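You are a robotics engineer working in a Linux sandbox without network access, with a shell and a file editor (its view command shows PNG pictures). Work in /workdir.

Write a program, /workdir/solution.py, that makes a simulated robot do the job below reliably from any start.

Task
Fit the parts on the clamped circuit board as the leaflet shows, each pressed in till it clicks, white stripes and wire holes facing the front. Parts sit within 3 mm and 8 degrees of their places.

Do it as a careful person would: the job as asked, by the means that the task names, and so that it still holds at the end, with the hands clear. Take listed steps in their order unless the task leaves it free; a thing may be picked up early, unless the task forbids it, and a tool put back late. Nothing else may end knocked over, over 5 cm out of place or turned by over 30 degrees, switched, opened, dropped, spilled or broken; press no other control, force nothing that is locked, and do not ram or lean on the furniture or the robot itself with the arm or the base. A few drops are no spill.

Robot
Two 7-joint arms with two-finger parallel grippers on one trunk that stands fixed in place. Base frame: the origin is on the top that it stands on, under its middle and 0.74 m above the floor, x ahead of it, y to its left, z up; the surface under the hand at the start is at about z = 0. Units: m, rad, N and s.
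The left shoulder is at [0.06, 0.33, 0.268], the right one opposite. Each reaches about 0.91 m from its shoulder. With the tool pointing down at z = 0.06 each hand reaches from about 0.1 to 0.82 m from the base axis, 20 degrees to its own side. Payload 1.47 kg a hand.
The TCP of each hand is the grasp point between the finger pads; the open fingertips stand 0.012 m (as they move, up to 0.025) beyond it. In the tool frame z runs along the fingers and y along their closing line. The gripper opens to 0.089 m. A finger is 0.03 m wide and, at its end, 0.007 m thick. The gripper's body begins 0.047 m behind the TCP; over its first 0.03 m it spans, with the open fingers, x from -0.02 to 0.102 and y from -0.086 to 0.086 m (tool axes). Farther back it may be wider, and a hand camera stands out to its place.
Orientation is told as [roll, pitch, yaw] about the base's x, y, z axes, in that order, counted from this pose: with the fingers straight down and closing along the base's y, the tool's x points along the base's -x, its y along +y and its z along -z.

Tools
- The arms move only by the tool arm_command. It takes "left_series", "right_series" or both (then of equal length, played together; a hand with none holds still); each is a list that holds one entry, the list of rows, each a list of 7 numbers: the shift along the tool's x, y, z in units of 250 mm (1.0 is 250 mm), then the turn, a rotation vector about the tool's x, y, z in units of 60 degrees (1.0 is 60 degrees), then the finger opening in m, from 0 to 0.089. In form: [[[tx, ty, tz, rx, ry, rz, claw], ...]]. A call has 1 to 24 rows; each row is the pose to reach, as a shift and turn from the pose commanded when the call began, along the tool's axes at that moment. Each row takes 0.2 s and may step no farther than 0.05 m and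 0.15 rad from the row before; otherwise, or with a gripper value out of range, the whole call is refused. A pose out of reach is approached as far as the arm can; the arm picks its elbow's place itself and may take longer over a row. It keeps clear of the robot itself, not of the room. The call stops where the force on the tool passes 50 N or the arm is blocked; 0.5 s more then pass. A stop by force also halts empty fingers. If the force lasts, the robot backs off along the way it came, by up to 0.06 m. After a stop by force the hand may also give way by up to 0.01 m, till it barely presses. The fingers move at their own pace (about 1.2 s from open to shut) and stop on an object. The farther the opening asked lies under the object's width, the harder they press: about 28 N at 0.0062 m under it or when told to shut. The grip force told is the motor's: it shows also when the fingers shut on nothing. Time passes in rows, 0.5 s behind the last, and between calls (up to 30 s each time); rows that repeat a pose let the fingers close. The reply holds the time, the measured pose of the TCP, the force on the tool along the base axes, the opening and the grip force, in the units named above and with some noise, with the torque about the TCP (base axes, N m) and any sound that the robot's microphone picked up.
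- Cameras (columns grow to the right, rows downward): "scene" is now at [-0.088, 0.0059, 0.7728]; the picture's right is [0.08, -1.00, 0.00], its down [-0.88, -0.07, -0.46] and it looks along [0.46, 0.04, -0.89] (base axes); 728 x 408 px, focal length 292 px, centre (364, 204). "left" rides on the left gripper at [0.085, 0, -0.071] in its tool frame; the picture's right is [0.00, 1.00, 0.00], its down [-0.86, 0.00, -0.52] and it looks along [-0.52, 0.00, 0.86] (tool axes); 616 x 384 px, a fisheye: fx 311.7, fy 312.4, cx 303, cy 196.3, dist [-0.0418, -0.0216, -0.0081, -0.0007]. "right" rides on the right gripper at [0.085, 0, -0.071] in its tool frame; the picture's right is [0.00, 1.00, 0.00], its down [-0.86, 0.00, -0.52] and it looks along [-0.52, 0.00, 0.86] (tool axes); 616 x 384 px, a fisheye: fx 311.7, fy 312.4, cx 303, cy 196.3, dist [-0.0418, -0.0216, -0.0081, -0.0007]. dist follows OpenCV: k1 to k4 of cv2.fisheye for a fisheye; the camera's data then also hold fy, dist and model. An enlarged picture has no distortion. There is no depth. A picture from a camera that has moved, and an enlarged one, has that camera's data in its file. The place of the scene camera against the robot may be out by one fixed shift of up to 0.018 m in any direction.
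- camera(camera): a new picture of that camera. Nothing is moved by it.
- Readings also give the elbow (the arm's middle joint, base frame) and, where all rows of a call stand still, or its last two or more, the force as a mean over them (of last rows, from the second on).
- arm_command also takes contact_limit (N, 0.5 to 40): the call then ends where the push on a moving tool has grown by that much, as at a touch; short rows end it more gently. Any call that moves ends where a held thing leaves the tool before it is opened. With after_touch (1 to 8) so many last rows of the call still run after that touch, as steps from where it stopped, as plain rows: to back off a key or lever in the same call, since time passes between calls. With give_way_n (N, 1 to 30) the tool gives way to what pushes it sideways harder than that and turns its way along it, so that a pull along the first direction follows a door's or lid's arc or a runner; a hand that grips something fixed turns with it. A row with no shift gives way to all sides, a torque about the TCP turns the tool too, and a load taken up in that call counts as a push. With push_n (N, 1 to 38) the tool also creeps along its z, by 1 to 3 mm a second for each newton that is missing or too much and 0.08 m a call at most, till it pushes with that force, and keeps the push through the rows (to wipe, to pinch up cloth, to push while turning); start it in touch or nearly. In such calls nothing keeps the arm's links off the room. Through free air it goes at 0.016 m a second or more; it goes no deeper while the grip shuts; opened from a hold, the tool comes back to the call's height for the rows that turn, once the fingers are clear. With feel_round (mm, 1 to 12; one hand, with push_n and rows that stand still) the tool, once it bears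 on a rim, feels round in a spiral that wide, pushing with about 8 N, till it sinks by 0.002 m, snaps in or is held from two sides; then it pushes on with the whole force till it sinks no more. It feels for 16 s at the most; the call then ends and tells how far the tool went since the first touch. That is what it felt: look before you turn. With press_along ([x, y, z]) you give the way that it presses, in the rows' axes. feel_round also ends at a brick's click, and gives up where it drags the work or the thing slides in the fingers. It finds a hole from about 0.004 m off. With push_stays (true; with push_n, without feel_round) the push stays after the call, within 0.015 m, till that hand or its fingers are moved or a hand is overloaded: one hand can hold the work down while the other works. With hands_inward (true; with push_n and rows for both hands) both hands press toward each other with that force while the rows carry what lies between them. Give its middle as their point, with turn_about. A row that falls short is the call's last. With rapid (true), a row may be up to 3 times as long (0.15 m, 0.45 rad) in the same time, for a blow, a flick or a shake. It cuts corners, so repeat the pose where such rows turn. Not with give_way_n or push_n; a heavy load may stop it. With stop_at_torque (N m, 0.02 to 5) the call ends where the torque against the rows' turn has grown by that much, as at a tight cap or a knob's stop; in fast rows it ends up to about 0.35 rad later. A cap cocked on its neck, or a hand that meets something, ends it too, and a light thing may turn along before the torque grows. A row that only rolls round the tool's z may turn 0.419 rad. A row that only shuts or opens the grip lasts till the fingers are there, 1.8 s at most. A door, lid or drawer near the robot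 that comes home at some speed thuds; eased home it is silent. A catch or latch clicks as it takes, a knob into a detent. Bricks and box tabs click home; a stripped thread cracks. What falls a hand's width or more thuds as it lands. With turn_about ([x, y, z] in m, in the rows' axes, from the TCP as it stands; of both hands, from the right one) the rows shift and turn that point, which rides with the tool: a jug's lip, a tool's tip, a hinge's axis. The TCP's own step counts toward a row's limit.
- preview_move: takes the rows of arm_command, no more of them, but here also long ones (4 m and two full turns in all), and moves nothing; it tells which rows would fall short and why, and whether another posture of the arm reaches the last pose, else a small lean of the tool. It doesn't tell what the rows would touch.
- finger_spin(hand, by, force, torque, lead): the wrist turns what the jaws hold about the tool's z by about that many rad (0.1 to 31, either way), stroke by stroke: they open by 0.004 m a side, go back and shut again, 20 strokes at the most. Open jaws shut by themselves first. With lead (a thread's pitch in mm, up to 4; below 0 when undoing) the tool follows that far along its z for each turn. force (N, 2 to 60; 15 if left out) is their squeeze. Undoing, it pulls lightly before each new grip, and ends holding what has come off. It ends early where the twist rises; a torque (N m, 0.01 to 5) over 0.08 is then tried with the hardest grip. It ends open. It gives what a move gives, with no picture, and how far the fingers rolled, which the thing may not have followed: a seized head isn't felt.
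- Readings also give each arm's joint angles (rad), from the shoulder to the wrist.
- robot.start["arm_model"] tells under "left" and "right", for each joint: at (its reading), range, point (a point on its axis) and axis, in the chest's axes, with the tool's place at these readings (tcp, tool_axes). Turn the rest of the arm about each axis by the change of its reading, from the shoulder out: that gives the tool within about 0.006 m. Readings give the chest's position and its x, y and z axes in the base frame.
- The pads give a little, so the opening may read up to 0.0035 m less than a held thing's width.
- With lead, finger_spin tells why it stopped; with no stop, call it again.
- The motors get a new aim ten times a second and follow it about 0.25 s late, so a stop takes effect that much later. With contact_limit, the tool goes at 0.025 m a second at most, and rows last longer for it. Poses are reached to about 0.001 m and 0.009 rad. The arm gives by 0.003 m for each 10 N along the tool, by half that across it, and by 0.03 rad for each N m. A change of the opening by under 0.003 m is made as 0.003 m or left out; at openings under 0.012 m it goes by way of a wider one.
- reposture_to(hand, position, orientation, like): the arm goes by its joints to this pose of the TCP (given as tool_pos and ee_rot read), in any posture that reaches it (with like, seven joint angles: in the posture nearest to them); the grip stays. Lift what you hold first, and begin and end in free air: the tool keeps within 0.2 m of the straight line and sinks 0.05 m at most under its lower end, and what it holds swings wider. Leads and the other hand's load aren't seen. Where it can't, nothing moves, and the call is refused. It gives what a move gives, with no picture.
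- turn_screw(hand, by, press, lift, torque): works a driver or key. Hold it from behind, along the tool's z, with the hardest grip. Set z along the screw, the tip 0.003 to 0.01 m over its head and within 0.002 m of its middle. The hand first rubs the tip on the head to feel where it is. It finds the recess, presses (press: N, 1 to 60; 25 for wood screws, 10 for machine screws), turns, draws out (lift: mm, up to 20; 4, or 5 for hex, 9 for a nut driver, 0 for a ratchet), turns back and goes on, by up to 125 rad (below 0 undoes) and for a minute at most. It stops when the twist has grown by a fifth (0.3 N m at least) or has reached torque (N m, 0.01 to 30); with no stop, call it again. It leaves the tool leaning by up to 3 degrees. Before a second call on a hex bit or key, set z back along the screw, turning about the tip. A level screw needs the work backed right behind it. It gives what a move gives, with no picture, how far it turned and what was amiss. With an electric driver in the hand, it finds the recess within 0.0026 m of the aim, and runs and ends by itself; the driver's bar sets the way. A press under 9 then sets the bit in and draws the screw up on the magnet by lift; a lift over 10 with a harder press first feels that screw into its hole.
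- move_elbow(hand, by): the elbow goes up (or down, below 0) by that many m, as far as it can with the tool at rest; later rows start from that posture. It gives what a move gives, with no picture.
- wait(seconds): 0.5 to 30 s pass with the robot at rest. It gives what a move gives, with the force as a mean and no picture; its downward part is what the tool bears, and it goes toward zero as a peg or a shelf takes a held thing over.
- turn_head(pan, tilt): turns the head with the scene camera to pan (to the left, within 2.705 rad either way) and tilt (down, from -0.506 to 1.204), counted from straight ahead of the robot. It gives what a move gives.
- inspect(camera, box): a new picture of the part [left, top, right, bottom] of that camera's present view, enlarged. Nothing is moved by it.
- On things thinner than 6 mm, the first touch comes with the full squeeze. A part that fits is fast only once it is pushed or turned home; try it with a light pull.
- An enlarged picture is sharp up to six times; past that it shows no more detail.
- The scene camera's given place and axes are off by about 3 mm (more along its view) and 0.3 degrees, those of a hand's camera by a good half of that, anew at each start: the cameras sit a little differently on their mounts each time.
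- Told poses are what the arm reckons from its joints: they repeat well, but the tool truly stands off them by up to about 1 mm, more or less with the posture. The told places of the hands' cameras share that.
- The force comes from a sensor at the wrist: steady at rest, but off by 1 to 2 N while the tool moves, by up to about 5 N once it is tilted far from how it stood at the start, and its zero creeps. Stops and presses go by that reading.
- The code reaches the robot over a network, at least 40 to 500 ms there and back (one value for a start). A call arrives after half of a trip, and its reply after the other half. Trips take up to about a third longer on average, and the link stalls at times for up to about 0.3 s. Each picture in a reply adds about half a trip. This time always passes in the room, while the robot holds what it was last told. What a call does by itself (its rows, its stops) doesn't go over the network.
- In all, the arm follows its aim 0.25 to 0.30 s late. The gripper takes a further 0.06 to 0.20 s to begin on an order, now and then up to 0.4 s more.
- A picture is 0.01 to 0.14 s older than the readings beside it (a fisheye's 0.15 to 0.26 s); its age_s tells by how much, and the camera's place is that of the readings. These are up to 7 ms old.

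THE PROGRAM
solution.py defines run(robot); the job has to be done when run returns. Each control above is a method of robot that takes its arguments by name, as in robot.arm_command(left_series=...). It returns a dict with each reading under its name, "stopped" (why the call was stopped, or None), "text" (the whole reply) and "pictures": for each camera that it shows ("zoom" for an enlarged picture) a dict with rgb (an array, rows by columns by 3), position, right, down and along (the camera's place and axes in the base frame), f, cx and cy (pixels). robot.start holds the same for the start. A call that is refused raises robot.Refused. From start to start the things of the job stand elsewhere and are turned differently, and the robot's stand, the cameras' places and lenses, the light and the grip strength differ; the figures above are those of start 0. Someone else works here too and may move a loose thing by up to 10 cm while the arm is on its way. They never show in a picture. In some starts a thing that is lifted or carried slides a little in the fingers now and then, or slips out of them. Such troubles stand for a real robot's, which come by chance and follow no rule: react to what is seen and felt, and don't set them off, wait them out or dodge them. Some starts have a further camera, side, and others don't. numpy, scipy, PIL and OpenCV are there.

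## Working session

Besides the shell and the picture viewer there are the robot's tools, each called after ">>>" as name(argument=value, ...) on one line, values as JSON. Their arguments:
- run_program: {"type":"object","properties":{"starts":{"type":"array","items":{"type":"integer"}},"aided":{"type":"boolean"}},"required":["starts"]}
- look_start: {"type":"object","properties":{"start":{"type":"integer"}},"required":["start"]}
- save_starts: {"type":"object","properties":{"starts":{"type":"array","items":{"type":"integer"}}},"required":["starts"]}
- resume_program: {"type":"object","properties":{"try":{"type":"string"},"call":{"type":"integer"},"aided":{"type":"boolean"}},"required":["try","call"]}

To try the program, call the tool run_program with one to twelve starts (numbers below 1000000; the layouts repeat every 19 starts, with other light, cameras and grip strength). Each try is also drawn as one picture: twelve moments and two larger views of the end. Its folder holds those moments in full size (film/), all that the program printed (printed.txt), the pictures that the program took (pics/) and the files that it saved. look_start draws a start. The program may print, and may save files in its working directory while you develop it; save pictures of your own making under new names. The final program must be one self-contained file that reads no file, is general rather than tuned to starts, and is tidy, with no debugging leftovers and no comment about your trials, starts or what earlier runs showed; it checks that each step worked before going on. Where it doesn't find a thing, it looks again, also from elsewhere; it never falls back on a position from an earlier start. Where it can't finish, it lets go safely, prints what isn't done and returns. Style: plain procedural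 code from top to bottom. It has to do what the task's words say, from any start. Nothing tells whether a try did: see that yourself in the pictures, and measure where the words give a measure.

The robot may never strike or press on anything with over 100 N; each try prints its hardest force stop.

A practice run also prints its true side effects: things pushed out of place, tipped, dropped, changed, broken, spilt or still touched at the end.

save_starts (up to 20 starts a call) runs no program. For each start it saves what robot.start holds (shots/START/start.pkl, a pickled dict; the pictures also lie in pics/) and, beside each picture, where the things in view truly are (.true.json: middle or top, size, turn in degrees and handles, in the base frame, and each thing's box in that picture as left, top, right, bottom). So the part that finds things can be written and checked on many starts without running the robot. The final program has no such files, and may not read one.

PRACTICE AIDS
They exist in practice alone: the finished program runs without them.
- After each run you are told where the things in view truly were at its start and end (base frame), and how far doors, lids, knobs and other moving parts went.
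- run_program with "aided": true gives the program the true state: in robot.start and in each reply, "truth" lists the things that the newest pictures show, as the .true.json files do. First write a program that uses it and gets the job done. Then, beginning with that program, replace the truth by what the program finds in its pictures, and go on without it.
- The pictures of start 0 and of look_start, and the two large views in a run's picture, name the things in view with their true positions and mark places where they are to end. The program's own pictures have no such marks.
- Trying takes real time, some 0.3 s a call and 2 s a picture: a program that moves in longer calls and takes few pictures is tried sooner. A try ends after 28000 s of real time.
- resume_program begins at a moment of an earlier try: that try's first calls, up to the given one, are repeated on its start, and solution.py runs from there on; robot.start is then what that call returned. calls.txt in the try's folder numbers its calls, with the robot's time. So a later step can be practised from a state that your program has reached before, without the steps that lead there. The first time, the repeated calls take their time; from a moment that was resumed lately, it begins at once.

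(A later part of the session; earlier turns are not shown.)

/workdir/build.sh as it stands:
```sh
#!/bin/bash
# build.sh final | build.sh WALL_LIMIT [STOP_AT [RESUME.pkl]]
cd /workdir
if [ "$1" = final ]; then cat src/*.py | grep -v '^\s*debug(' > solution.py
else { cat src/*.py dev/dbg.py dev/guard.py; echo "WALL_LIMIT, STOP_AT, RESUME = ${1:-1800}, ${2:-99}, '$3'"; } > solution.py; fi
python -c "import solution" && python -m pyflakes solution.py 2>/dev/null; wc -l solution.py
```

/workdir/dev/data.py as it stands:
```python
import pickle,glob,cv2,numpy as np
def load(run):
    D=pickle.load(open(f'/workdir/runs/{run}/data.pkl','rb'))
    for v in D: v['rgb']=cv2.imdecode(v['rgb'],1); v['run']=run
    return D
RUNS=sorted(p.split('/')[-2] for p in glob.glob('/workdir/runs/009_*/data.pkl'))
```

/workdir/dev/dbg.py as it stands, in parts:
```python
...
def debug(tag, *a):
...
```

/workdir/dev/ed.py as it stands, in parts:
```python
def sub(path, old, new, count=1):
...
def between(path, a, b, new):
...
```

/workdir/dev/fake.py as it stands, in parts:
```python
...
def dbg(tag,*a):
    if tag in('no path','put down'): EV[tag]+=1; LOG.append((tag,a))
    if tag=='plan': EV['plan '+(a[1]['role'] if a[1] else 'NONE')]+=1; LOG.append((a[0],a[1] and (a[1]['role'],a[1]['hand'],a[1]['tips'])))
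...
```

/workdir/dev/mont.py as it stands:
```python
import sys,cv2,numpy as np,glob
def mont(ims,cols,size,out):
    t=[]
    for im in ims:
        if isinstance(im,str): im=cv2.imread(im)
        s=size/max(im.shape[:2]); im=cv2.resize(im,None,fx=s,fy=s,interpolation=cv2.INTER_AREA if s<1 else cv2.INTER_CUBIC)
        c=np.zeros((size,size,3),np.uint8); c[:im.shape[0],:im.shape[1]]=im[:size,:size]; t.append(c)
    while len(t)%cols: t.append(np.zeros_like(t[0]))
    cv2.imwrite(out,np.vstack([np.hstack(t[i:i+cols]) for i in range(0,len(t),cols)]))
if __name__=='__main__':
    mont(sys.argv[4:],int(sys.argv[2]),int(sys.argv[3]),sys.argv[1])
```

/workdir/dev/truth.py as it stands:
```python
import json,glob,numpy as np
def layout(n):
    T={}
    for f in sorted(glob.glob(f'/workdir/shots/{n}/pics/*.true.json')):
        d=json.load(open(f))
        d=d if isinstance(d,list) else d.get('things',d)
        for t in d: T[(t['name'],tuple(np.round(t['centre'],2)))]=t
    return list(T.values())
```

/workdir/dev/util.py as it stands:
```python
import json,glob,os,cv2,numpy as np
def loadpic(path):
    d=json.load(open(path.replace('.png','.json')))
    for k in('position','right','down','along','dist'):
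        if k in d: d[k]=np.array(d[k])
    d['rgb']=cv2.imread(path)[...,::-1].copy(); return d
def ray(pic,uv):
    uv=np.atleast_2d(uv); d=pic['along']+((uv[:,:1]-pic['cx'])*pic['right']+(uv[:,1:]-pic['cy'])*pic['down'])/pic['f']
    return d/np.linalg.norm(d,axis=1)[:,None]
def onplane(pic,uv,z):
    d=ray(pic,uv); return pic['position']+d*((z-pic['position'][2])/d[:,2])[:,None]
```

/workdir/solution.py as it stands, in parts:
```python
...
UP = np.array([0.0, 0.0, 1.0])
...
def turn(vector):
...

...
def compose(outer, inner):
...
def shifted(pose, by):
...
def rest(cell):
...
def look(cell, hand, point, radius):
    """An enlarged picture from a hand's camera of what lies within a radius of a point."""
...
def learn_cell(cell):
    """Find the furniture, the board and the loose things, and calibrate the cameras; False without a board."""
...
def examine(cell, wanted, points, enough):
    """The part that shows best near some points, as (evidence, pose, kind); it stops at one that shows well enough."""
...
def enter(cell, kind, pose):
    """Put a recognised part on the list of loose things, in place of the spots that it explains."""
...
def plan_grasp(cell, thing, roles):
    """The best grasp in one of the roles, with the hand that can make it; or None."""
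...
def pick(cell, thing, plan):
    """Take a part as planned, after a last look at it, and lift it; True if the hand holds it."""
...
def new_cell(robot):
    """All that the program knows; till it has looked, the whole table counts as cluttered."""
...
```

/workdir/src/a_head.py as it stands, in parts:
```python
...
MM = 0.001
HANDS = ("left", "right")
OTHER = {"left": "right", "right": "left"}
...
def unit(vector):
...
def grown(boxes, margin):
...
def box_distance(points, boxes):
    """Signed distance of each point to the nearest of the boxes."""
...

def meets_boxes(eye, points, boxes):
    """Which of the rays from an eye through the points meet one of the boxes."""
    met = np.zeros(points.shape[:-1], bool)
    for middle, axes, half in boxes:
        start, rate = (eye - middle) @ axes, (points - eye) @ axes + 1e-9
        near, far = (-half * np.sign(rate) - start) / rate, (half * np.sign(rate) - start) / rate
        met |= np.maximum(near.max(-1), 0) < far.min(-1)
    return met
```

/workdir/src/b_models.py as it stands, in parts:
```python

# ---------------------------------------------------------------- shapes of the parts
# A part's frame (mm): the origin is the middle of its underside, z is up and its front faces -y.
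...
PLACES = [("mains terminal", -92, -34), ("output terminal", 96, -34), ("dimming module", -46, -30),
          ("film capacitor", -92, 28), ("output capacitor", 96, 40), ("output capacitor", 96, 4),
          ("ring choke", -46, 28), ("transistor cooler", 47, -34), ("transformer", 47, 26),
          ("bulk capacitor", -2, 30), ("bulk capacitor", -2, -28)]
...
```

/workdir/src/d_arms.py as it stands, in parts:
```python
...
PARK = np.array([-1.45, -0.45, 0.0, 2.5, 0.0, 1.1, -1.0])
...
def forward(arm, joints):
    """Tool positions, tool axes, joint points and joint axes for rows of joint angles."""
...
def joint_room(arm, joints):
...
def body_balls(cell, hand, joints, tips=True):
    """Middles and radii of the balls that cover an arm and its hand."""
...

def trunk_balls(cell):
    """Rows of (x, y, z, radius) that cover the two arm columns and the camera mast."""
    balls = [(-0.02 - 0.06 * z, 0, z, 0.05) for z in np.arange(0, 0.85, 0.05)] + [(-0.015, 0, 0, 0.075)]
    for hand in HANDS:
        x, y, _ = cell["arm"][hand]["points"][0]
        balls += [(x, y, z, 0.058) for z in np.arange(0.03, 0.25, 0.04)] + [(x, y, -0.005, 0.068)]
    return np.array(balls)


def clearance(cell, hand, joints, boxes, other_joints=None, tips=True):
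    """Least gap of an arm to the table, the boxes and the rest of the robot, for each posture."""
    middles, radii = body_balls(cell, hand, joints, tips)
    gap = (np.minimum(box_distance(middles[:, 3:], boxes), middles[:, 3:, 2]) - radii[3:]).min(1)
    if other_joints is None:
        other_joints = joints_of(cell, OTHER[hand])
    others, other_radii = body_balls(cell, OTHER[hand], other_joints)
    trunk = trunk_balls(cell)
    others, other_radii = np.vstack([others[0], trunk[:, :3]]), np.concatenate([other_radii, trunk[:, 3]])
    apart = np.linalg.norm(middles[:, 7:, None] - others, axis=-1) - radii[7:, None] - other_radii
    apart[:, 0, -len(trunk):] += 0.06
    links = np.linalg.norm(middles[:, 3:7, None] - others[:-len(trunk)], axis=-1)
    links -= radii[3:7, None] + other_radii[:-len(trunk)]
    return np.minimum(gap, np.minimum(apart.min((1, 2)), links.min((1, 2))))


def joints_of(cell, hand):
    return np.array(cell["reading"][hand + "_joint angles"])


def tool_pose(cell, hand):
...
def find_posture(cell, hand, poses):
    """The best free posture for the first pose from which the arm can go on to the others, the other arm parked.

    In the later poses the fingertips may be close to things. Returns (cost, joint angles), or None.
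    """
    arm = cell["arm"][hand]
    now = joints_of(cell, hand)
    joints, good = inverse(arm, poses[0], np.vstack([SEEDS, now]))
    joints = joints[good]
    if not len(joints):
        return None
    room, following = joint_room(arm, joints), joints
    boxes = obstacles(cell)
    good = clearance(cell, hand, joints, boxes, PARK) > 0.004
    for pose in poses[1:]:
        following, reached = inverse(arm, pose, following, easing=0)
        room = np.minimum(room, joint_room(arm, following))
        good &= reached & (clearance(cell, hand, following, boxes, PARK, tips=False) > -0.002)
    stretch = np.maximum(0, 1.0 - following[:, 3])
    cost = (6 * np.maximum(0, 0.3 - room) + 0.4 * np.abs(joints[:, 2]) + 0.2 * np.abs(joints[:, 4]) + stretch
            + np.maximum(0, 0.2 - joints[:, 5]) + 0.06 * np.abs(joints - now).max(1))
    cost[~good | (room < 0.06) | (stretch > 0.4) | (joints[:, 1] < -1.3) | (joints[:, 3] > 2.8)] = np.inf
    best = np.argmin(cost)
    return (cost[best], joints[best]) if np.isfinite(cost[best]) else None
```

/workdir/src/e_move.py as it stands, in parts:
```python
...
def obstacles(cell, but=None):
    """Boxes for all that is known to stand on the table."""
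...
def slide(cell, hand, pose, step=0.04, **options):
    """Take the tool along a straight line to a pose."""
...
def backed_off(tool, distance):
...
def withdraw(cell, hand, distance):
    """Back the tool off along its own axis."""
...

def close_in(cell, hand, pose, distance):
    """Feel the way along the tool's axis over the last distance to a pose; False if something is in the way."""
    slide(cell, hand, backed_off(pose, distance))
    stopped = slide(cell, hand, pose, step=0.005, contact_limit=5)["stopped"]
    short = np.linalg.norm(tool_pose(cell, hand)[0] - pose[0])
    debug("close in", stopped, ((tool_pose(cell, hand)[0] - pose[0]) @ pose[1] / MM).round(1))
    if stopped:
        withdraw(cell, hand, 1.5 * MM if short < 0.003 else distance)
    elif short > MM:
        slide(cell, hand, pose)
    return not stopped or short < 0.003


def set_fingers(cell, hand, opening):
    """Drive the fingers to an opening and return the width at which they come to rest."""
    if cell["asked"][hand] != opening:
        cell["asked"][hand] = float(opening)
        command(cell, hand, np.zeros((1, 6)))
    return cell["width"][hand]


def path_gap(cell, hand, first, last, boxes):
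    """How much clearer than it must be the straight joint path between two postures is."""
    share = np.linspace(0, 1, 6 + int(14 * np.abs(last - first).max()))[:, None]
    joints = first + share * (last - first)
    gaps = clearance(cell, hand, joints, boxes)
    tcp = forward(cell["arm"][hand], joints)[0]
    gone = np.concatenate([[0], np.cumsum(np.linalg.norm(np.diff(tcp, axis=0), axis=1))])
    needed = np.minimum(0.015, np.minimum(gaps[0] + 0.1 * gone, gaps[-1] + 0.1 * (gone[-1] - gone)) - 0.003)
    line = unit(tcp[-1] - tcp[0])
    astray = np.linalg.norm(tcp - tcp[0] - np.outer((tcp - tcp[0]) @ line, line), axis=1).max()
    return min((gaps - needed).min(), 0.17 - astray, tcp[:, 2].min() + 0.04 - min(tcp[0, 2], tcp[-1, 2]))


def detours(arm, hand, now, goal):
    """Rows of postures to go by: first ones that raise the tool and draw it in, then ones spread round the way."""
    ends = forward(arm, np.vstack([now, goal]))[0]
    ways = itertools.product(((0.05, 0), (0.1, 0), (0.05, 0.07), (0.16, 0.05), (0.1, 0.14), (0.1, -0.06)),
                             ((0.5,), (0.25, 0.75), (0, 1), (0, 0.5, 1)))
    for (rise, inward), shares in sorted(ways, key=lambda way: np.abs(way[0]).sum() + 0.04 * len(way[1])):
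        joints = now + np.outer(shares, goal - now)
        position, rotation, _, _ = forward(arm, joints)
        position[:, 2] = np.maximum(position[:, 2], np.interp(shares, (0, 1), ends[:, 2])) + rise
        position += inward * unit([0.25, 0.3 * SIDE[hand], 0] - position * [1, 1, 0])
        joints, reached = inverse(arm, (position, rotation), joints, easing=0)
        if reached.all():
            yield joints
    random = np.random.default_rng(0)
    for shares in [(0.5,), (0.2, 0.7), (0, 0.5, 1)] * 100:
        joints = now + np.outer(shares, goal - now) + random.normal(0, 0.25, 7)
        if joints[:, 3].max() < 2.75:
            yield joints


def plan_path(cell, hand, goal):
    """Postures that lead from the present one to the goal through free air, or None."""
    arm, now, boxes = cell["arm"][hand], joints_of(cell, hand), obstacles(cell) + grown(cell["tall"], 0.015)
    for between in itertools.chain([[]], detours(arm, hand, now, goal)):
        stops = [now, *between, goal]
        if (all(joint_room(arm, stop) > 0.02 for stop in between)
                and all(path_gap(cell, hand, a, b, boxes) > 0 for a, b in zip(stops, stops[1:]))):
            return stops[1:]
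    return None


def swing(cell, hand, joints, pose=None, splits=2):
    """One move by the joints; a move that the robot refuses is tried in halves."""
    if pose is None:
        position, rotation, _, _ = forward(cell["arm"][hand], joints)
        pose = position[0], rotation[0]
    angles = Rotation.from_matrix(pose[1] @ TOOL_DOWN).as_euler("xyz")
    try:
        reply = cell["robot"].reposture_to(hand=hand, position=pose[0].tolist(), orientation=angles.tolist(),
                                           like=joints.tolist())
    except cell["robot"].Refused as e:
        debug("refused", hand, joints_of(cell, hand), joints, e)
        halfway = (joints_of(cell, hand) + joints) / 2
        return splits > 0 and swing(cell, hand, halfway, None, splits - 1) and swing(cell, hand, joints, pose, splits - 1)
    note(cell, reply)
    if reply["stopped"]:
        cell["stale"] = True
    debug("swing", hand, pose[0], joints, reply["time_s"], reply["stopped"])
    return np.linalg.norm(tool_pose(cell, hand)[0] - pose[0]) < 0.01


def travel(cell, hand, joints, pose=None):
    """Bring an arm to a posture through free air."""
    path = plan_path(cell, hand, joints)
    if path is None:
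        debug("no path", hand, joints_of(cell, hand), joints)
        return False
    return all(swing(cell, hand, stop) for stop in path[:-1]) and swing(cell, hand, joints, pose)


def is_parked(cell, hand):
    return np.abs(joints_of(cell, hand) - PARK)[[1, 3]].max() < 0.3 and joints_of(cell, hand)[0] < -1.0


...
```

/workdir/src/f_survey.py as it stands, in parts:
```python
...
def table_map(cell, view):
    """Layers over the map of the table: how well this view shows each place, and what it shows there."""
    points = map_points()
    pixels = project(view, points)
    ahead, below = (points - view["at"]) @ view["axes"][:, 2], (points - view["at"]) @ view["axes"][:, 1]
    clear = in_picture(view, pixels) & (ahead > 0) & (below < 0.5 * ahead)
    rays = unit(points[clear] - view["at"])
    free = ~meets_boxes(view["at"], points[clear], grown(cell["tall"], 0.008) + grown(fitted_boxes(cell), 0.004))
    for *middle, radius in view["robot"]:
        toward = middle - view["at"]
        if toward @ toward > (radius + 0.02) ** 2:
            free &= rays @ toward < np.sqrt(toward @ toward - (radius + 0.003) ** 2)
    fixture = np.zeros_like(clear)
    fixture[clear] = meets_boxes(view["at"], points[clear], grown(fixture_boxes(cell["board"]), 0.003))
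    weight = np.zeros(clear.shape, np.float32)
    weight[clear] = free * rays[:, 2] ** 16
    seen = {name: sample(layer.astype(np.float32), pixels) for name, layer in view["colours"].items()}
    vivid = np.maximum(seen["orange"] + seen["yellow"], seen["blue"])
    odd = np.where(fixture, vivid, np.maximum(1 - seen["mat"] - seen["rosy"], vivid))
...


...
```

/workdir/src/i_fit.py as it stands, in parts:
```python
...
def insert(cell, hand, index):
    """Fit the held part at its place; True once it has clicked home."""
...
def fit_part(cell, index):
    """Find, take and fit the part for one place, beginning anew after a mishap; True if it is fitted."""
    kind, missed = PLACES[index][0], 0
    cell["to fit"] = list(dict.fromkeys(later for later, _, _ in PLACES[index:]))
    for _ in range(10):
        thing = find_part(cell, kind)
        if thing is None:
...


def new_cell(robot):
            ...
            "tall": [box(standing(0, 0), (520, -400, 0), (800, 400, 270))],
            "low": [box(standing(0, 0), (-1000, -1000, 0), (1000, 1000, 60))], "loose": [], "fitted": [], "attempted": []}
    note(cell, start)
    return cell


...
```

```bash
cd /workdir/dev; export OMP_NUM_THREADS=1 OPENBLAS_NUM_THREADS=1; cat > t1.py <<'E'
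from lib import *
import re
cell=pickle.load(open('/workdir/runs/016_start23/cell6.pkl','rb'))
def detail(cell,hand,q):
    m,r=body_balls(cell,hand,q); m=m[0]
    o,orr=body_balls(cell,OTHER[hand],PARK); o=o[0]; t=trunk_balls(cell)
    D=np.linalg.norm(m[3:,None]-o,axis=-1)-r[3:,None]-orr; i,j=np.unravel_index(D.argmin(),D.shape)
    T=np.linalg.norm(m[3:,None]-t[:,:3],axis=-1)-r[3:,None]-t[:,3]; a,b=np.unravel_index(T.argmin(),T.shape)
    S=np.linalg.norm(m[7:,None]-m[:3],axis=-1)-r[7:,None]-r[:3]; c,d=np.unravel_index(S.argmin(),S.shape)
    p,R,_,_=forward(cell['arm'][hand],q)
    return f"p{p[0].round(3)} other {D.min()*1e3:.0f}({i+3},{j}) trunk {T.min()*1e3:.0f}({a+3},{t[b,:3].round(2)}) self {S.min()*1e3:.0f}({c+7},{d})"
cell['width']=dict.fromkeys(HANDS,0.04)
seen=set()
for f in sorted(glob.glob('/workdir/runs/01[4-6]*/log.txt')):
    for l in open(f):
        if ' refused ' in l:
            hand=l.split()[2]; a,b=[np.array(x.split(),float) for x in re.findall(r'\[([^\]]*)\]',l)[:2]]
            key=(hand,tuple(b.round(1)))
            if key in seen: continue
            seen.add(key)
            print(f.split('/')[3],l.split()[0],hand,b,'\n      goal',detail(cell,hand,b),'\n      from',detail(cell,hand,a))
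E
python t1.py | cut -c1-150 | head -90
```

```text
015_start21 353 right [ 0.513  0.09  -0.012  2.587  1.219  1.203  1.51 ] 
      goal p[ 0.241 -0.014  0.109] other 271(19,0) trunk 149(5,[ 0.06 -0.33  0.23]) self 117(7,0) 
      from p[ 0.122 -0.546  0.089] other 448(3,3) trunk 79(8,[ 0.06 -0.33  0.19]) self 46(8,0)
015_start22 48 right [ 0.667  0.131 -0.019  2.467 -1.779 -0.69  -1.151] 
      goal p[0.227 0.061 0.153] other 188(19,0) trunk 127(8,[-0.03  0.    0.2 ]) self 147(14,0) 
      from p[0.254 0.074 0.142] other 116(8,0) trunk 107(7,[-0.04  0.    0.35]) self 129(7,0)
015_start22 49 right [ 0.77   0.01   0.124  2.506 -0.953 -0.145 -1.177] 
      goal p[0.307 0.122 0.177] other 149(8,0) trunk 160(4,[ 0.06 -0.33  0.23]) self 139(7,0) 
      from p[0.254 0.074 0.142] other 116(8,0) trunk 107(7,[-0.04  0.    0.35]) self 129(7,0)
015_start22 65 left [ 0.997 -0.258  0.001  2.646 -0.003  0.753 -2.141] 
      goal p[0.246 0.042 0.121] other 231(14,2) trunk 120(8,[-0.03  0.    0.2 ]) self 100(7,0) 
      from p[0.174 0.03  0.12 ] other 259(27,0) trunk 96(6,[0.06 0.33 0.23]) self 51(7,0)
016_start23 385 right [ 1.206  0.951  0.127  1.045  0.075  1.444 -2.606] 
      goal p[0.2   0.269 0.072] other 20(7,0) trunk 46(18,[0.06 0.33 0.11]) self 305(7,2) 
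      from p[ 0.562 -0.351  0.253] other 404(3,3) trunk 175(3,[ 0.06 -0.33  0.23]) self 277(7,2)
016_start23 451 right [ 1.203  0.999  0.129  0.962  0.084  1.507 -2.609] 
      goal p[0.201 0.27  0.072] other 23(7,0) trunk 47(18,[0.06 0.33 0.11]) self 307(7,2) 
      from p[ 0.567 -0.353  0.256] other 406(3,3) trunk 175(3,[ 0.06 -0.33  0.23]) self 280(7,2)
016_start23 502 right [ 1.2    0.948  0.133  1.05   0.076  1.44  -2.608] 
      goal p[0.2   0.269 0.073] other 22(7,0) trunk 46(18,[0.06 0.33 0.11]) self 305(7,2) 
      from p[ 0.562 -0.353  0.254] other 404(3,3) trunk 175(3,[ 0.06 -0.33  0.23]) self 277(7,2)
016_start24 41 right [1.313 0.336 0.044 1.926 0.455 0.838 0.473] 
      goal p[0.12  0.224 0.137] other -14(26,0) trunk 16(26,[0.06 0.33 0.19]) self 258(7,2) 
      from p[0.103 0.197 0.155] other -12(8,0) trunk 44(8,[0.06 0.33 0.23]) self 207(7,0)
016_start24 42 right [ 1.286  0.23   0.078  2.089  0.727  0.713 -0.297] 
      goal p[0.103 0.215 0.149] other -0(26,0) trunk 28(29,[0.06 0.33 0.15]) self 238(7,1) 
      from p[0.103 0.197 0.155] other -12(8,0) trunk 44(8,[0.06 0.33 0.23]) self 207(7,0)
016_start24 43 right [ 1.272  0.177  0.095  2.17   0.864  0.65  -0.681] 
      goal p[0.101 0.208 0.153] other -10(8,0) trunk 39(29,[0.06 0.33 0.15]) self 224(7,1) 
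      from p[0.103 0.197 0.155] other -12(8,0) trunk 44(8,[0.06 0.33 0.23]) self 207(7,0)
016_start26 117 left [ 1.181  0.569  0.033  1.588  0.585  1.069 -1.756] 
      goal p[ 0.178 -0.269  0.136] other -36(8,0) trunk 17(8,[ 0.06 -0.33  0.23]) self 282(7,2) 
      from p[ 0.215 -0.269  0.1  ] other 26(8,0) trunk 71(8,[ 0.06 -0.33  0.23]) self 303(7,2)
016_start26 118 left [ 1.107  0.744  0.068  1.358  0.562  1.265 -1.976] 
      goal p[ 0.194 -0.274  0.118] other -13(8,0) trunk 35(8,[ 0.06 -0.33  0.23]) self 295(7,2) 
      from p[ 0.215 -0.269  0.1  ] other 26(8,0) trunk 71(8,[ 0.06 -0.33  0.23]) self 303(7,2)
016_start26 119 left [ 1.07   0.832  0.086  1.242  0.551  1.363 -2.086] 
      goal p[ 0.204 -0.273  0.109] other 5(8,0) trunk 51(8,[ 0.06 -0.33  0.23]) self 299(7,2) 
      from p[ 0.215 -0.269  0.1  ] other 26(8,0) trunk 71(8,[ 0.06 -0.33  0.23]) self 303(7,2)
016_start26 128 left [ 1.192  0.511  0.016  1.542  0.564  1.159 -0.132] 
      goal p[ 0.176 -0.269  0.184] other -12(18,0) trunk 34(21,[ 0.06 -0.33  0.19]) self 285(7,2) 
      from p[ 0.213 -0.271  0.095] other 25(8,0) trunk 69(8,[ 0.06 -0.33  0.23]) self 304(7,2)
016_start26 131 left [ 1.139  0.616  0.059  1.439  0.542  1.227 -0.639] 
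      goal p[ 0.184 -0.273  0.161] other 6(18,0) trunk 39(21,[ 0.06 -0.33  0.15]) self 291(7,2) 
      from p[ 0.193 -0.275  0.14 ] other 12(8,0) trunk 52(21,[ 0.06 -0.33  0.15]) self 296(7,2)
016_start26 133 left [ 1.07   0.646  0.077  1.344  0.533  1.407 -1.4  ] 
      goal p[ 0.199 -0.253  0.179] other 4(8,0) trunk 66(8,[ 0.06 -0.33  0.23]) self 295(7,2) 
      from p[ 0.193 -0.276  0.141] other 11(8,0) trunk 51(21,[ 0.06 -0.33  0.15]) self 296(7,2)
016_start26 134 left [ 1.078  0.684  0.09   1.339  0.528  1.352 -1.273] 
      goal p[ 0.197 -0.265  0.16 ] other 4(8,0) trunk 60(8,[ 0.06 -0.33  0.23]) self 296(7,2) 
      from p[ 0.193 -0.276  0.141] other 11(8,0) trunk 51(21,[ 0.06 -0.33  0.15]) self 296(7,2)
016_start26 135 left [ 1.083  0.702  0.097  1.336  0.525  1.324 -1.21 ] 
      goal p[ 0.194 -0.27   0.15 ] other 7(8,0) trunk 56(21,[ 0.06 -0.33  0.15]) self 296(7,2) 
      from p[ 0.193 -0.276  0.141] other 11(8,0) trunk 51(21,[ 0.06 -0.33  0.15]) self 296(7,2)
016_start26 136 left [ 1.181  0.368  0.052  1.828  0.926  0.958 -1.523] 
      goal p[ 0.136 -0.266  0.191] other -28(8,0) trunk 13(21,[ 0.06 -0.33  0.19]) self 266(7,2) 
      from p[ 0.193 -0.276  0.141] other 11(8,0) trunk 51(21,[ 0.06 -0.33  0.15]) self 296(7,2)
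016_start26 137 left [ 1.134  0.544  0.077  1.58   0.724  1.127 -1.335] 
      goal p[ 0.157 -0.279  0.17 ] other -23(8,0) trunk 22(21,[ 0.06 -0.33  0.19]) self 283(7,2) 
      from p[ 0.193 -0.276  0.141] other 11(8,0) trunk 51(21,[ 0.06 -0.33  0.15]) self 296(7,2)
016_start26 138 left [ 1.111  0.633  0.09   1.457  0.623  1.212 -1.241] 
      goal p[ 0.173 -0.279  0.156] other -10(8,0) trunk 32(21,[ 0.06 -0.33  0.15]) self 290(7,2) 
      from p[ 0.193 -0.276  0.141] other 11(8,0) trunk 51(21,[ 0.06 -0.33  0.15]) self 296(7,2)
016_start26 350 left [-1.22  -0.987  1.356  2.682  0.666  1.693  2.489] 
      goal p[0.204 0.298 0.1  ] other 159(3,3) trunk -35(3,[-0.05  0.    0.45]) self 6(8,0) 
      from p[0.1   0.66  0.218] other 302(3,3) trunk 119(3,[-0.05  0.    0.55]) self 141(7,0)
016_start26 358 right [ 1.102  1.041  0.046  0.911  0.583  1.535 -2.136] 
      goal p[0.204 0.299 0.101] other 6(8,0) trunk 51(8,[0.06 0.33 0.23]) self 308(7,2) 
      from p[ 0.508 -0.336  0.262] other 395(3,3) trunk 177(3,[ 0.06 -0.33  0.23]) self 260(7,2)
016_start26 383 right [ 1.537 -0.068 -0.013  2.549 -1.049  0.955 -0.849] 
      goal p[0.213 0.03  0.131] other 125(14,1) trunk -27(14,[-0.04  0.    0.3 ]) self 127(7,0) 
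      from p[0.173 0.188 0.143] other 43(26,0) trunk 74(26,[0.06 0.33 0.19]) self 288(7,2)
016_start26 384 right [ 1.355  0.261 -0.001  2.019 -0.332  1.217 -0.075] 
      goal p[0.218 0.075 0.124] other 16(14,1) trunk 65(5,[-0.05  0.    0.45]) self 250(7,2) 
      from p[0.173 0.188 0.143] other 43(26,0) trunk 74(26,[0.06 0.33 0.19]) self 288(7,2)
016_start26 514 right [ 1.252  0.871  0.074  1.2   -0.052  1.09   0.542] 
      goal p[0.237 0.313 0.073] other 7(7,0) trunk 50(3,[-0.04  0.    0.4 ]) self 301(7,2) 
      from p[ 0.515 -0.353  0.254] other 383(3,3) trunk 177(3,[ 0.06 -0.33  0.23]) self 249(7,1)
016_start26 530 right [ 1.254  0.842  0.075  1.249 -0.066  1.051  0.556] 
      goal p[0.236 0.312 0.075] other 6(7,0) trunk 51(3,[-0.04  0.    0.4 ]) self 299(7,2) 
      from p[ 0.511 -0.355  0.253] other 382(3,3) trunk 178(3,[ 0.06 -0.33  0.23]) self 245(7,1)
```

```bash
cd /workdir/dev; cat ed.py; cat > /tmp/e1.py <<'E'
import sys; sys.path.insert(0,'/workdir/dev')
from ed import *
H='/workdir/src/a_head.py'
between(H,'def meets_boxes','# ---------------------------------------------------------------- shapes','''def meets_boxes(eye, points, boxes):
    """Which of the lines of sight from an eye to the points, and a little beyond, meet one of the boxes."""
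    met = np.zeros(points.shape[:-1], bool)
    for middle, axes, half in boxes:
        start, rate = (eye - middle) @ axes, (points - eye) @ axes + 1e-9
        near, far = (-half * np.sign(rate) - start) / rate, (half * np.sign(rate) - start) / rate
        met |= np.maximum(near.max(-1), 0) < np.minimum(far.min(-1), 1.04)
    return met


''') if '# ---------------------------------------------------------------- shapes' in open(H).read() else sub(H,'''    """Which of the rays from an eye through the points meet one of the boxes."""''','''    """Which of the lines of sight from an eye to the points, and a little beyond, meet one of the boxes."""''') or sub(H,'< far.min(-1)','< np.minimum(far.min(-1), 1.04)')
E
python /tmp/e1.py; tail -12 ../src/a_head.py; cat ../src/c_vision.py | sed -n 1,90p
```

```text
def sub(path, old, new, count=1):
    path='/workdir/'+path; s=open(path).read(); assert old in s, (path, old[:60]); open(path,'w').write(s.replace(old,new,count))
def between(path, a, b, new):
    path='/workdir/'+path; s=open(path).read(); i=s.index(a); j=s.index(b,i) if b else len(s); open(path,'w').write(s[:i]+new+s[j:])
V,X,A,M,C,S,F,G,I='src/c_vision.py src/c_xboard.py src/d_arms.py src/e_move.py src/f_calib.py src/f_survey.py src/g_find.py src/h_grasp.py src/i_fit.py'.split()
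B='src/b_models.py'
def corners_of(low, high):
    return np.array(list(itertools.product(*zip(low, high)))) * MM


def meets_boxes(eye, points, boxes):
    """Which of the rays from an eye through the points meet one of the boxes."""
    met = np.zeros(points.shape[:-1], bool)
    for middle, axes, half in boxes:
        start, rate = (eye - middle) @ axes, (points - eye) @ axes + 1e-9
        near, far = (-half * np.sign(rate) - start) / rate, (half * np.sign(rate) - start) / rate
        met |= np.maximum(near.max(-1), 0) < far.min(-1)
    return met


# ---------------------------------------------------------------- fitting shapes to pictures

def project(view, points):
    local = (np.asarray(points) - view["at"]) @ view["axes"]
    return view["centre"] + view["f"] * local[..., :2] / local[..., 2:]


def in_picture(view, pixels, margin=3):
    return ((pixels > margin) & (pixels < np.array(view["rgb"].shape[1::-1]) - margin)).all(-1)


def on_plane(view, pixels, height):
    """Where the rays through pixels meet a level plane."""
    slopes = (np.asarray(pixels, float) - view["centre"]) / view["f"]
    rays = np.concatenate([slopes, np.ones_like(slopes[..., :1])], -1) @ view["axes"].T
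    return view["at"] + rays * (height - view["at"][2]) / np.minimum(rays[..., 2:], -1e-3)


def sample(image, pixels):
    """Interpolated values of an image at a two-dimensional array of pixel places."""
    return cv2.remap(image, pixels.astype(np.float32), None, cv2.INTER_LINEAR, borderMode=cv2.BORDER_REPLICATE)


def shades(view, blur):
    """The picture on a logarithmic scale, blurred by so many pixels."""
    key = "shades", round(blur, 1)
    if key not in view:
        view[key] = cv2.GaussianBlur(np.log(view["rgb"].astype(np.float32) + 20), (0, 0), key[1])
    return view[key]


def find_edges(view, pose, edges, reach):
    """For edge samples: their places, the planes they move across, the offsets (m) to the
    picture's edges within a reach, and the strengths (0 to 1) of those."""
    points, along = place(pose, edges[0]), edges[1] @ pose[1].T
    across = unit(np.cross(along, points - view["at"]))
    pixels = project(view, points)
    normal = project(view, points + across * MM) - pixels
    per_mm = np.linalg.norm(normal, axis=1)
    normal /= per_mm[:, None]
    blur = max(0.8, round(reach / MM * np.median(per_mm) / 5))
    count = int(np.ceil(1.5 * reach / MM * np.median(per_mm) / blur)) + 2
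    steps = np.arange(-count, count + 1) * blur
    line = pixels[:, None] + steps[:, None] * normal[:, None]
    aside = 1.5 * blur * normal[:, None, ::-1] * (1, -1)
    image = shades(view, blur)
    one, other = sample(image, line + aside), sample(image, line - aside)
    rise = np.linalg.norm((one + other)[:, 2:] - (one + other)[:, :-2], axis=2) / 2
    skew = np.linalg.norm(one - other, axis=2)[:, 1:-1] / 1.5
    clean = np.maximum(rise - 1.5 * skew, 0)
    strength = clean ** 2 / (clean ** 2 + (0.09 + 0.25 * rise) ** 2)
    before, peak, after = rise[:, :-2], rise[:, 1:-1], rise[:, 2:]
    offset = steps[2:-2] + blur * 0.5 * (after - before) / np.maximum(2 * peak - before - after, 1e-6)
    offset = offset / per_mm[:, None] * MM
    merit = strength[:, 1:-1] * ((peak > before) & (peak >= after)) * np.exp(-(offset / reach) ** 2)
    best = np.arange(len(points)), merit.argmax(1)
    return points, across, np.where(merit[best] > 0, offset[best], 0), merit[best] * in_picture(view, pixels)


def refine(model, pose, views, reaches, hold=None):
    """Move a pose till the model's edges lie on those in the views.

    hold is a 6 x 6 stiffness (shift, then turn about the model's middle) that ties it to where it began.
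    """
    start = pose
    for reach in reaches:
        sights = [visible_edges(model, place(invert(pose), view["at"])) for view in views]
        for _ in range(3):
            middle = place(pose, model["middle"])
            normal, pull = np.diag([0.02] * 3 + [2e-5] * 3), np.zeros(6)
            for view, edges in zip(views, sights):
                points, across, offset, strength = find_edges(view, pose, edges, reach * MM)
                rows = np.hstack([across, np.cross(points - middle, across)])
                weighted = rows.T * strength * edges[2]
                normal, pull = normal + weighted @ rows, pull + weighted @ offset
            if hold is not None:
                back = np.concatenate([place(start, model["middle"]) - middle, turn_between(pose[1], start[1])])
                normal, pull = normal + hold, pull + hold @ back
            step = np.linalg.solve(normal, pull)
            pose = middle + step[:3] + turn(step[3:]) @ (pose[0] - middle), turn(step[3:]) @ pose[1]
    return pose


# ---------------------------------------------------------------- colours

def tones(rgb):
    """Blueness, greenness and brightness of each pixel, on a logarithmic scale."""
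    red, green, blue = np.moveaxis(np.log(rgb.astype(np.float32) + 12), -1, 0)Traceback (most recent call last):
  File "/tmp/e1.py", line 14, in <module>
    ''') if '# ---------------------------------------------------------------- shapes' in open(H).read() else sub(H,'''    """Which of the rays from an eye through the points meet one of the boxes."""''','''    """Which of the lines of sight from an eye to the points, and a little beyond, meet one of the boxes."""''') or sub(H,'< far.min(-1)','< np.minimum(far.min(-1), 1.04)')
                                                                                                               ~~~^^^^^^^^^^^^^^^^^^^^^^^^^^^^^^^^^^^^^^^^^^^^^^^^^^^^^^^^^^^^^^^^^^^^^^^^^^^^^^^^^^^^^^^^^^^^^^^^^^^^^^^^^^^^^^^^^^^^^^^^^^^^^^^^^^^^^^^^^^^^^^^^^^^^^^^^^^^^^^^^^^^^^^^^^^^^^^^^^^^^^^^^^^^^^^^^^^^^^^^^^^^^^^
  File "/workdir/dev/ed.py", line 2, in sub
    path='/workdir/'+path; s=open(path).read(); assert old in s, (path, old[:60]); open(path,'w').write(s.replace(old,new,count))
                             ~~~~^^^^^^
FileNotFoundError: [Errno 2] No such file or directory: '/workdir//workdir/src/a_head.py'
```

```bash
cd /workdir/dev; cat > /tmp/e1.py <<'E'
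import sys; sys.path.insert(0,'/workdir/dev')
from ed import *
H='src/a_head.py'
sub(H,'''Which of the rays from an eye through the points meet''','''Which of the lines of sight from an eye to the points, and a little beyond, meet''')
sub(H,'< far.min(-1)','< np.minimum(far.min(-1), 1.04)')
between(A,'def trunk_balls','def joints_of','''def trunk_balls(cell):
    """Rows of (x, y, z, radius) that cover the two arm columns and the camera mast."""
    balls = [(-0.02 - 0.06 * z, 0, z, 0.05) for z in np.arange(0, 0.85, 0.05)] + [(-0.015, 0, 0, 0.075)]
    for hand in HANDS:
        x, y, _ = cell["arm"][hand]["points"][0]
        balls += [(x, y, z, 0.058) for z in np.arange(0.03, 0.25, 0.04)] + [(x, y, -0.005, 0.068)]
    return np.array(balls)


def clearance(cell, hand, joints, boxes, other_joints=None, tips=True):
    """Least gap of an arm to the table, the boxes and the rest of the robot, for each posture."""
    middles, radii = body_balls(cell, hand, joints, tips)
    middles, radii = middles[:, 3:], radii[3:]
    gap = (np.minimum(box_distance(middles, boxes), middles[..., 2]) - radii).min(1)
    others, other_radii = body_balls(cell, OTHER[hand], joints_of(cell, OTHER[hand]) if other_joints is None else other_joints)
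    trunk = trunk_balls(cell)
    needed = radii[:, None] + np.concatenate([other_radii, trunk[:, 3]])
    needed[:5, :3] += 0.025
    needed[:5, -len(trunk):] -= np.where(trunk[:, 1] == 0, 0.01, 0.08)
    apart = np.linalg.norm(middles[:, :, None] - np.vstack([others[0], trunk[:, :3]]), axis=-1) - needed
    return np.minimum(gap, apart.min((1, 2)))


''')
sub(A,'''    cost[~good |''','''    for failed in cell["failed"][hand]:
        cost += 5 * (np.abs(joints - failed).max(1) < 0.3)
    cost[~good |''')
between(M,'def path_gap','def detours','''def is_free_way(cell, hand, stops, boxes):
    """Whether the joints can go straight from posture to posture; only near its ends may the way be as tight as they are."""
    legs = [np.linspace(first, last, 6 + int(14 * np.abs(last - first).max())) for first, last in zip(stops, stops[1:])]
    lines = [forward(cell["arm"][hand], leg)[0] for leg in legs]
    for line in lines:
        way = unit(line[-1] - line[0])
        astray = np.linalg.norm(line - line[0] - np.outer((line - line[0]) @ way, way), axis=1).max()
        if astray > 0.17 or line[:, 2].min() < min(line[0, 2], line[-1, 2]) - 0.04:
            return False
    gaps = clearance(cell, hand, np.vstack(legs), boxes)
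    gone = np.concatenate([[0], np.cumsum(np.linalg.norm(np.diff(np.vstack(lines), axis=0), axis=1))])
    return (gaps > np.minimum(0.015, np.minimum(gaps[0] + 0.1 * gone, gaps[-1] + 0.1 * (gone[-1] - gone)) - 0.003)).all()


''')
between(M,'def plan_path','def swing','''def plan_path(cell, hand, goal):
    """Postures that lead from the present one to the goal through free air, or None."""
    arm, now, boxes = cell["arm"][hand], joints_of(cell, hand), obstacles(cell) + grown(cell["tall"], 0.015)
    if is_free_way(cell, hand, [now, goal], boxes):
        return [goal]
    for between in detours(arm, hand, now, goal):
        if (joint_room(arm, between).min() > 0.02 and clearance(cell, hand, between, boxes).min() > 0.005
                and is_free_way(cell, hand, [now, *between, goal], boxes)):
            return [*between, goal]
    return None


''')
between(M,'def travel','def is_parked','''def travel(cell, hand, joints, pose=None):
    """Bring an arm to a posture through free air; a posture that it fails to reach is avoided from then on."""
    path = plan_path(cell, hand, joints)
    if path and all(swing(cell, hand, stop) for stop in path[:-1]) and swing(cell, hand, joints, pose):
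        return True
    debug("no way" if path else "no path", hand, joints_of(cell, hand), joints)
    cell["failed"][hand].append(joints)
    return False


''')
between(M,'def close_in','def set_fingers','''def close_in(cell, hand, pose, distance):
    """Feel the way along the tool's axis over the last distance to a pose; False if the hand can't get there."""
    start = joints_of(cell, hand)
    slide(cell, hand, backed_off(pose, distance))
    stopped = slide(cell, hand, pose, step=0.005, contact_limit=5)["stopped"]
    short = np.linalg.norm(tool_pose(cell, hand)[0] - pose[0])
    debug("close in", stopped, ((tool_pose(cell, hand)[0] - pose[0]) @ pose[1] / MM).round(1))
    if short > 0.003:
        if not stopped:
            cell["failed"][hand].append(start)
        slide(cell, hand, backed_off(pose, distance), step=0.015)
    elif stopped:
        withdraw(cell, hand, 1.5 * MM)
    elif short > MM:
        slide(cell, hand, pose)
    return short <= 0.003


''')
sub(I,'''"loose": [], "fitted": [], "attempted": []}''','''"loose": [], "fitted": [],
            "attempted": [], "failed": {hand: [] for hand in HANDS}}''')
sub(I,'''    kind, missed = PLACES[index][0], 0
''','''    kind, missed = PLACES[index][0], 0
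    cell["failed"] = {hand: [] for hand in HANDS}
''')
sub(S,'grown(cell["tall"], 0.008) + grown','cell["tall"] + grown')
E
python /tmp/e1.py; export OMP_NUM_THREADS=1 OPENBLAS_NUM_THREADS=1; sed -i "s/if tag in('no path','put down')/if tag in('no path','no way','put down')/" fake.py; (python fake.py 1 "range(0,10)" > /tmp/f1a.txt 2>&1 &) ; python fake.py 1 "range(10,19)" > /tmp/f1b.txt 2>&1; sleep 15; cat /tmp/f1a.txt /tmp/f1b.txt | grep -v "^   " | cut -c1-200;  grep -c "no path\|NOVIEW" /tmp/f1?.txt
```

```text
0 (0.38, 0) calls 333 t 526 short [] cpu 8
1 (0.38, 0.15) calls 372 t 590 short [] cpu 10
2 (0.38, -0.15) calls 336 t 534 short [] cpu 9
3 (0.28, -0.05) calls 364 t 582 short [] cpu 12
  absent bulk capacitor
4 (0.38, 0.15) calls 312 t 505 short [] cpu 7
5 (0.28, 0.1) calls 595 t 961 short [] cpu 21
6 (0.33, 0) calls 383 t 617 short [] cpu 11
  FAIL 7 1 transformer [('transformer', None), ('transformer', None), ('transformer', None)] (array([ 0.627, -0.298,  0.016]), [3, 12])
7 (0.38, -0.05) calls 389 t 599 short [] cpu 21
8 (0.38, -0.05) calls 360 t 572 short [] cpu 10
  FAIL 9 1 output capacitor [('output capacitor', None), ('output capacitor', None), ('output capacitor', None)] (array([ 0.391, -0.417,  0.008]), [0, 0])
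9 (0.38, -0.05) calls 376 t 594 short [] cpu 21
{'plan foot': 107, 'plan anyhow': 31, 'put down': 36, 'plan top': 5, 'plan NONE': 20, 'FAIL': 2}
10 (0.33, 0.05) calls 392 t 631 short [] cpu 12
  FAIL 11 1 ring choke [('ring choke', None), ('ring choke', None), ('ring choke', None)] (array([ 0.391, -0.001,  0.019]), [0, 0])
11 (0.38, -0.15) calls 348 t 553 short [] cpu 18
12 (0.38, 0.15) calls 388 t 603 short [] cpu 12
13 (0.33, 0.05) calls 370 t 583 short [] cpu 11
14 (0.38, -0.15) calls 373 t 611 short [] cpu 11
15 (0.38, 0.05) calls 352 t 544 short [] cpu 10
  FAIL 16 1 output terminal [('output terminal', None), ('output terminal', None), ('output terminal', None)] (array([ 0.186, -0.411,  0.009]), [3, 14])
  FAIL 16 1 output capacitor [('output capacitor', None), ('output capacitor', None), ('output capacitor', None)] (array([ 0.301, -0.36 ,  0.008]), [0, 2])
16 (0.33, 0) calls 333 t 528 short [] cpu 25
17 (0.38, 0.1) calls 352 t 562 short [] cpu 10
18 (0.38, -0.05) calls 372 t 573 short [] cpu 10
{'plan foot': 91, 'plan anyhow': 29, 'put down': 29, 'plan NONE': 30, 'FAIL': 3, 'plan top': 5}
/tmp/f1a.txt:0
/tmp/f1b.txt:0
```

```bash
cd /workdir; cat > dev/exp.py <<'E'

def _run(robot):
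    cell = new_cell(robot); learn_cell(cell); cell["to fit"] = [KIND]
    score, pose, kind = examine(cell, KIND, np.array([AT]), 40)
    thing = enter(cell, kind, pose); plan = plan_grasp(cell, thing, ("top",)); hand = plan["hand"]
    real_lift = lift
    globals()['lift'] = lambda *a: None
    print(pick(cell, thing, plan)); globals()['lift'] = real_lift
    t0 = tool_pose(cell, hand)
    def show(tag):
        rest(cell); r = cell["reading"]; print(tag, ((tool_pose(cell, hand)[0] - t0[0]) / MM).round(1), r[hand + "_contact_force"], r[hand + "_moment"], r.get("heard"))
    show('gripped')
    for z in (1.5, 3, 4.5, 6, 8, 10, 12):
        slide(cell, hand, shifted(t0, z * MM * UP)); show(f'up {z}')
    look(cell, hand, thing["point"], 0.08)
    top = shifted(t0, 12 * MM * UP); foot = pose[0] + 12 * MM * UP
    for amp in (0.04, 0.08, 0.14):
        for ax in ((1, 0, 0), (0, 1, 0), (-1, 0, 0), (0, -1, 0)):
            slide(cell, hand, compose((foot, turn(amp * np.array(ax))), shifted(top, -foot))); show(f'rock {amp} {ax}')
    slide(cell, hand, top); show('top'); look(cell, hand, thing["point"], 0.08)
KIND, AT = "bulk capacitor", (0.46, 0.23, 0.024)
E
./build.sh 600; cat dev/exp.py >> solution.py
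```

```text
1905 solution.py
```

>>> run_program(starts=[26], aided=true)

```text
start 26: the program ran to its end; ended at 118 s after 90 calls; force stops 0; side effects: none; picture: runs/017_start26/film.png
truly, at the start (base frame, m): mains terminal middle [0.515, 0.052, 0.007], turned 114.0 degrees; film capacitor middle [0.239, -0.099, 0.006], turned 158.0 degrees; ring choke middle [0.154, 0.255, 0.009], turned -69.0 degrees; dimming module middle [0.164, -0.227, 0.008], turned 146.0 degrees; bulk capacitor middle [0.225, 0.302, 0.011], turned 45.0 degrees; bulk capacitor middle [0.461, 0.231, 0.027], turned -44.0 degrees; power transformer middle [0.627, -0.297, 0.017], turned 38.0 degrees; transistor cooler middle [0.532, 0.253, 0.008], turned 90.0 degrees; output capacitor middle [0.212, -0.189, 0.008], turned -75.0 degrees; output capacitor middle [0.306, -0.221, 0.008], turned 57.0 degrees; output terminal middle [0.49, -0.402, 0.007], turned 84.0 degrees; right kitting block middle [0.359, -0.326, 0.006], turned -89.0 degrees; left kitting block middle [0.37, 0.23, 0.006], turned -90.0 degrees; leaflet middle [0.656, -0.018, 0.133], turned -87.0 degrees
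truly, at the end (base frame, m): mains terminal middle [0.515, 0.052, 0.007], turned 114.0 degrees; film capacitor middle [0.239, -0.099, 0.006], turned 158.0 degrees; ring choke middle [0.154, 0.255, 0.009], turned -69.0 degrees; dimming module middle [0.164, -0.227, 0.008], turned 146.0 degrees; bulk capacitor middle [0.225, 0.302, 0.011], turned 45.0 degrees; bulk capacitor middle [0.446, 0.207, 0.027], turned -52.0 degrees; power transformer middle [0.627, -0.297, 0.017], turned 38.0 degrees; transistor cooler middle [0.532, 0.253, 0.008], turned 90.0 degrees; output capacitor middle [0.212, -0.189, 0.008], turned -75.0 degrees; output capacitor middle [0.306, -0.221, 0.008], turned 57.0 degrees; output terminal middle [0.49, -0.402, 0.007], turned 84.0 degrees; left kitting block middle [0.355, 0.215, 0.006], turned -96.0 degrees; leaflet middle [0.656, -0.018, 0.133], turned -87.0 degrees; emptied bin middle [0.705, 0.47, 0.038], turned -93.0 degrees
True
gripped [0.1 0.  0. ] [-0.6, 3.2, 3.8] [0.29, 0.21, -0.4] None
up 1.5 [0.  0.2 1.2] [0.2, -0.4, -0.8] [-0.06, 0.01, 0.25] None
up 3 [-0.1  0.1  3.3] [-0.1, 0.1, 0.0] [-0.01, -0.01, 0.01] None
up 4.5 [0.2 0.2 4.3] [0.0, -0.2, 0.1] [0.03, 0.01, 0.0] None
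up 6 [0.1 0.1 6.1] [0.0, 0.2, 0.1] [-0.02, 0.0, 0.0] None
up 8 [0.1 0.  8. ] [-0.1, 0.0, -0.1] [0.0, -0.01, 0.01] None
up 10 [-0.2  0.  10.2] [-0.2, 0.0, -0.1] [0.01, -0.03, 0.0] None
up 12 [-0.1  0.  12.1] [-0.1, -0.3, -0.1] [0.05, 0.0, 0.01] None
rock 0.04 (1, 0, 0) [ 0.2 -1.6 12.1] [0.0, 0.0, 0.0] [0.01, 0.0, 0.01] None
rock 0.04 (0, 1, 0) [ 1.6 -0.3 12. ] [-0.2, 0.0, 0.0] [-0.01, -0.03, 0.01] None
rock 0.04 (-1, 0, 0) [-0.2  1.2 12.1] [-0.1, 0.0, 0.0] [0.01, -0.01, 0.01] None
rock 0.04 (0, -1, 0) [-1.1  0.8 11.1] [-0.1, -0.1, 0.0] [0.02, -0.02, 0.01] None
rock 0.08 (1, 0, 0) [-0.3 -3.7 12.3] [0.0, 0.1, 0.2] [-0.03, 0.0, 0.0] None
rock 0.08 (0, 1, 0) [ 2.6  0.3 12.1] [-0.1, 0.0, -0.2] [0.01, -0.01, 0.01] None
rock 0.08 (-1, 0, 0) [ 0.1  3.1 11.5] [0.1, 0.1, -0.1] [-0.01, 0.01, 0.0] None
rock 0.08 (0, -1, 0) [-2.4 -0.3 12.1] [0.0, 0.0, -0.1] [0.0, 0.01, 0.01] None
rock 0.14 (1, 0, 0) [-0.5 -5.2 11.3] [0.1, -0.1, 0.2] [0.0, 0.01, 0.01] None
rock 0.14 (0, 1, 0) [ 5.3 -0.4 12.2] [-0.2, 0.1, -0.3] [-0.02, -0.02, 0.01] None
rock 0.14 (-1, 0, 0) [-0.3  5.7 10.8] [-0.1, -0.1, -0.1] [0.02, -0.02, 0.01] None
rock 0.14 (0, -1, 0) [-4.5 -0.8 12. ] [0.0, 0.1, 0.1] [-0.02, 0.0, 0.0] None
top [-0.2  0.1 12.4] [-0.2, 0.2, 0.1] [-0.02, -0.03, 0.01] None
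```

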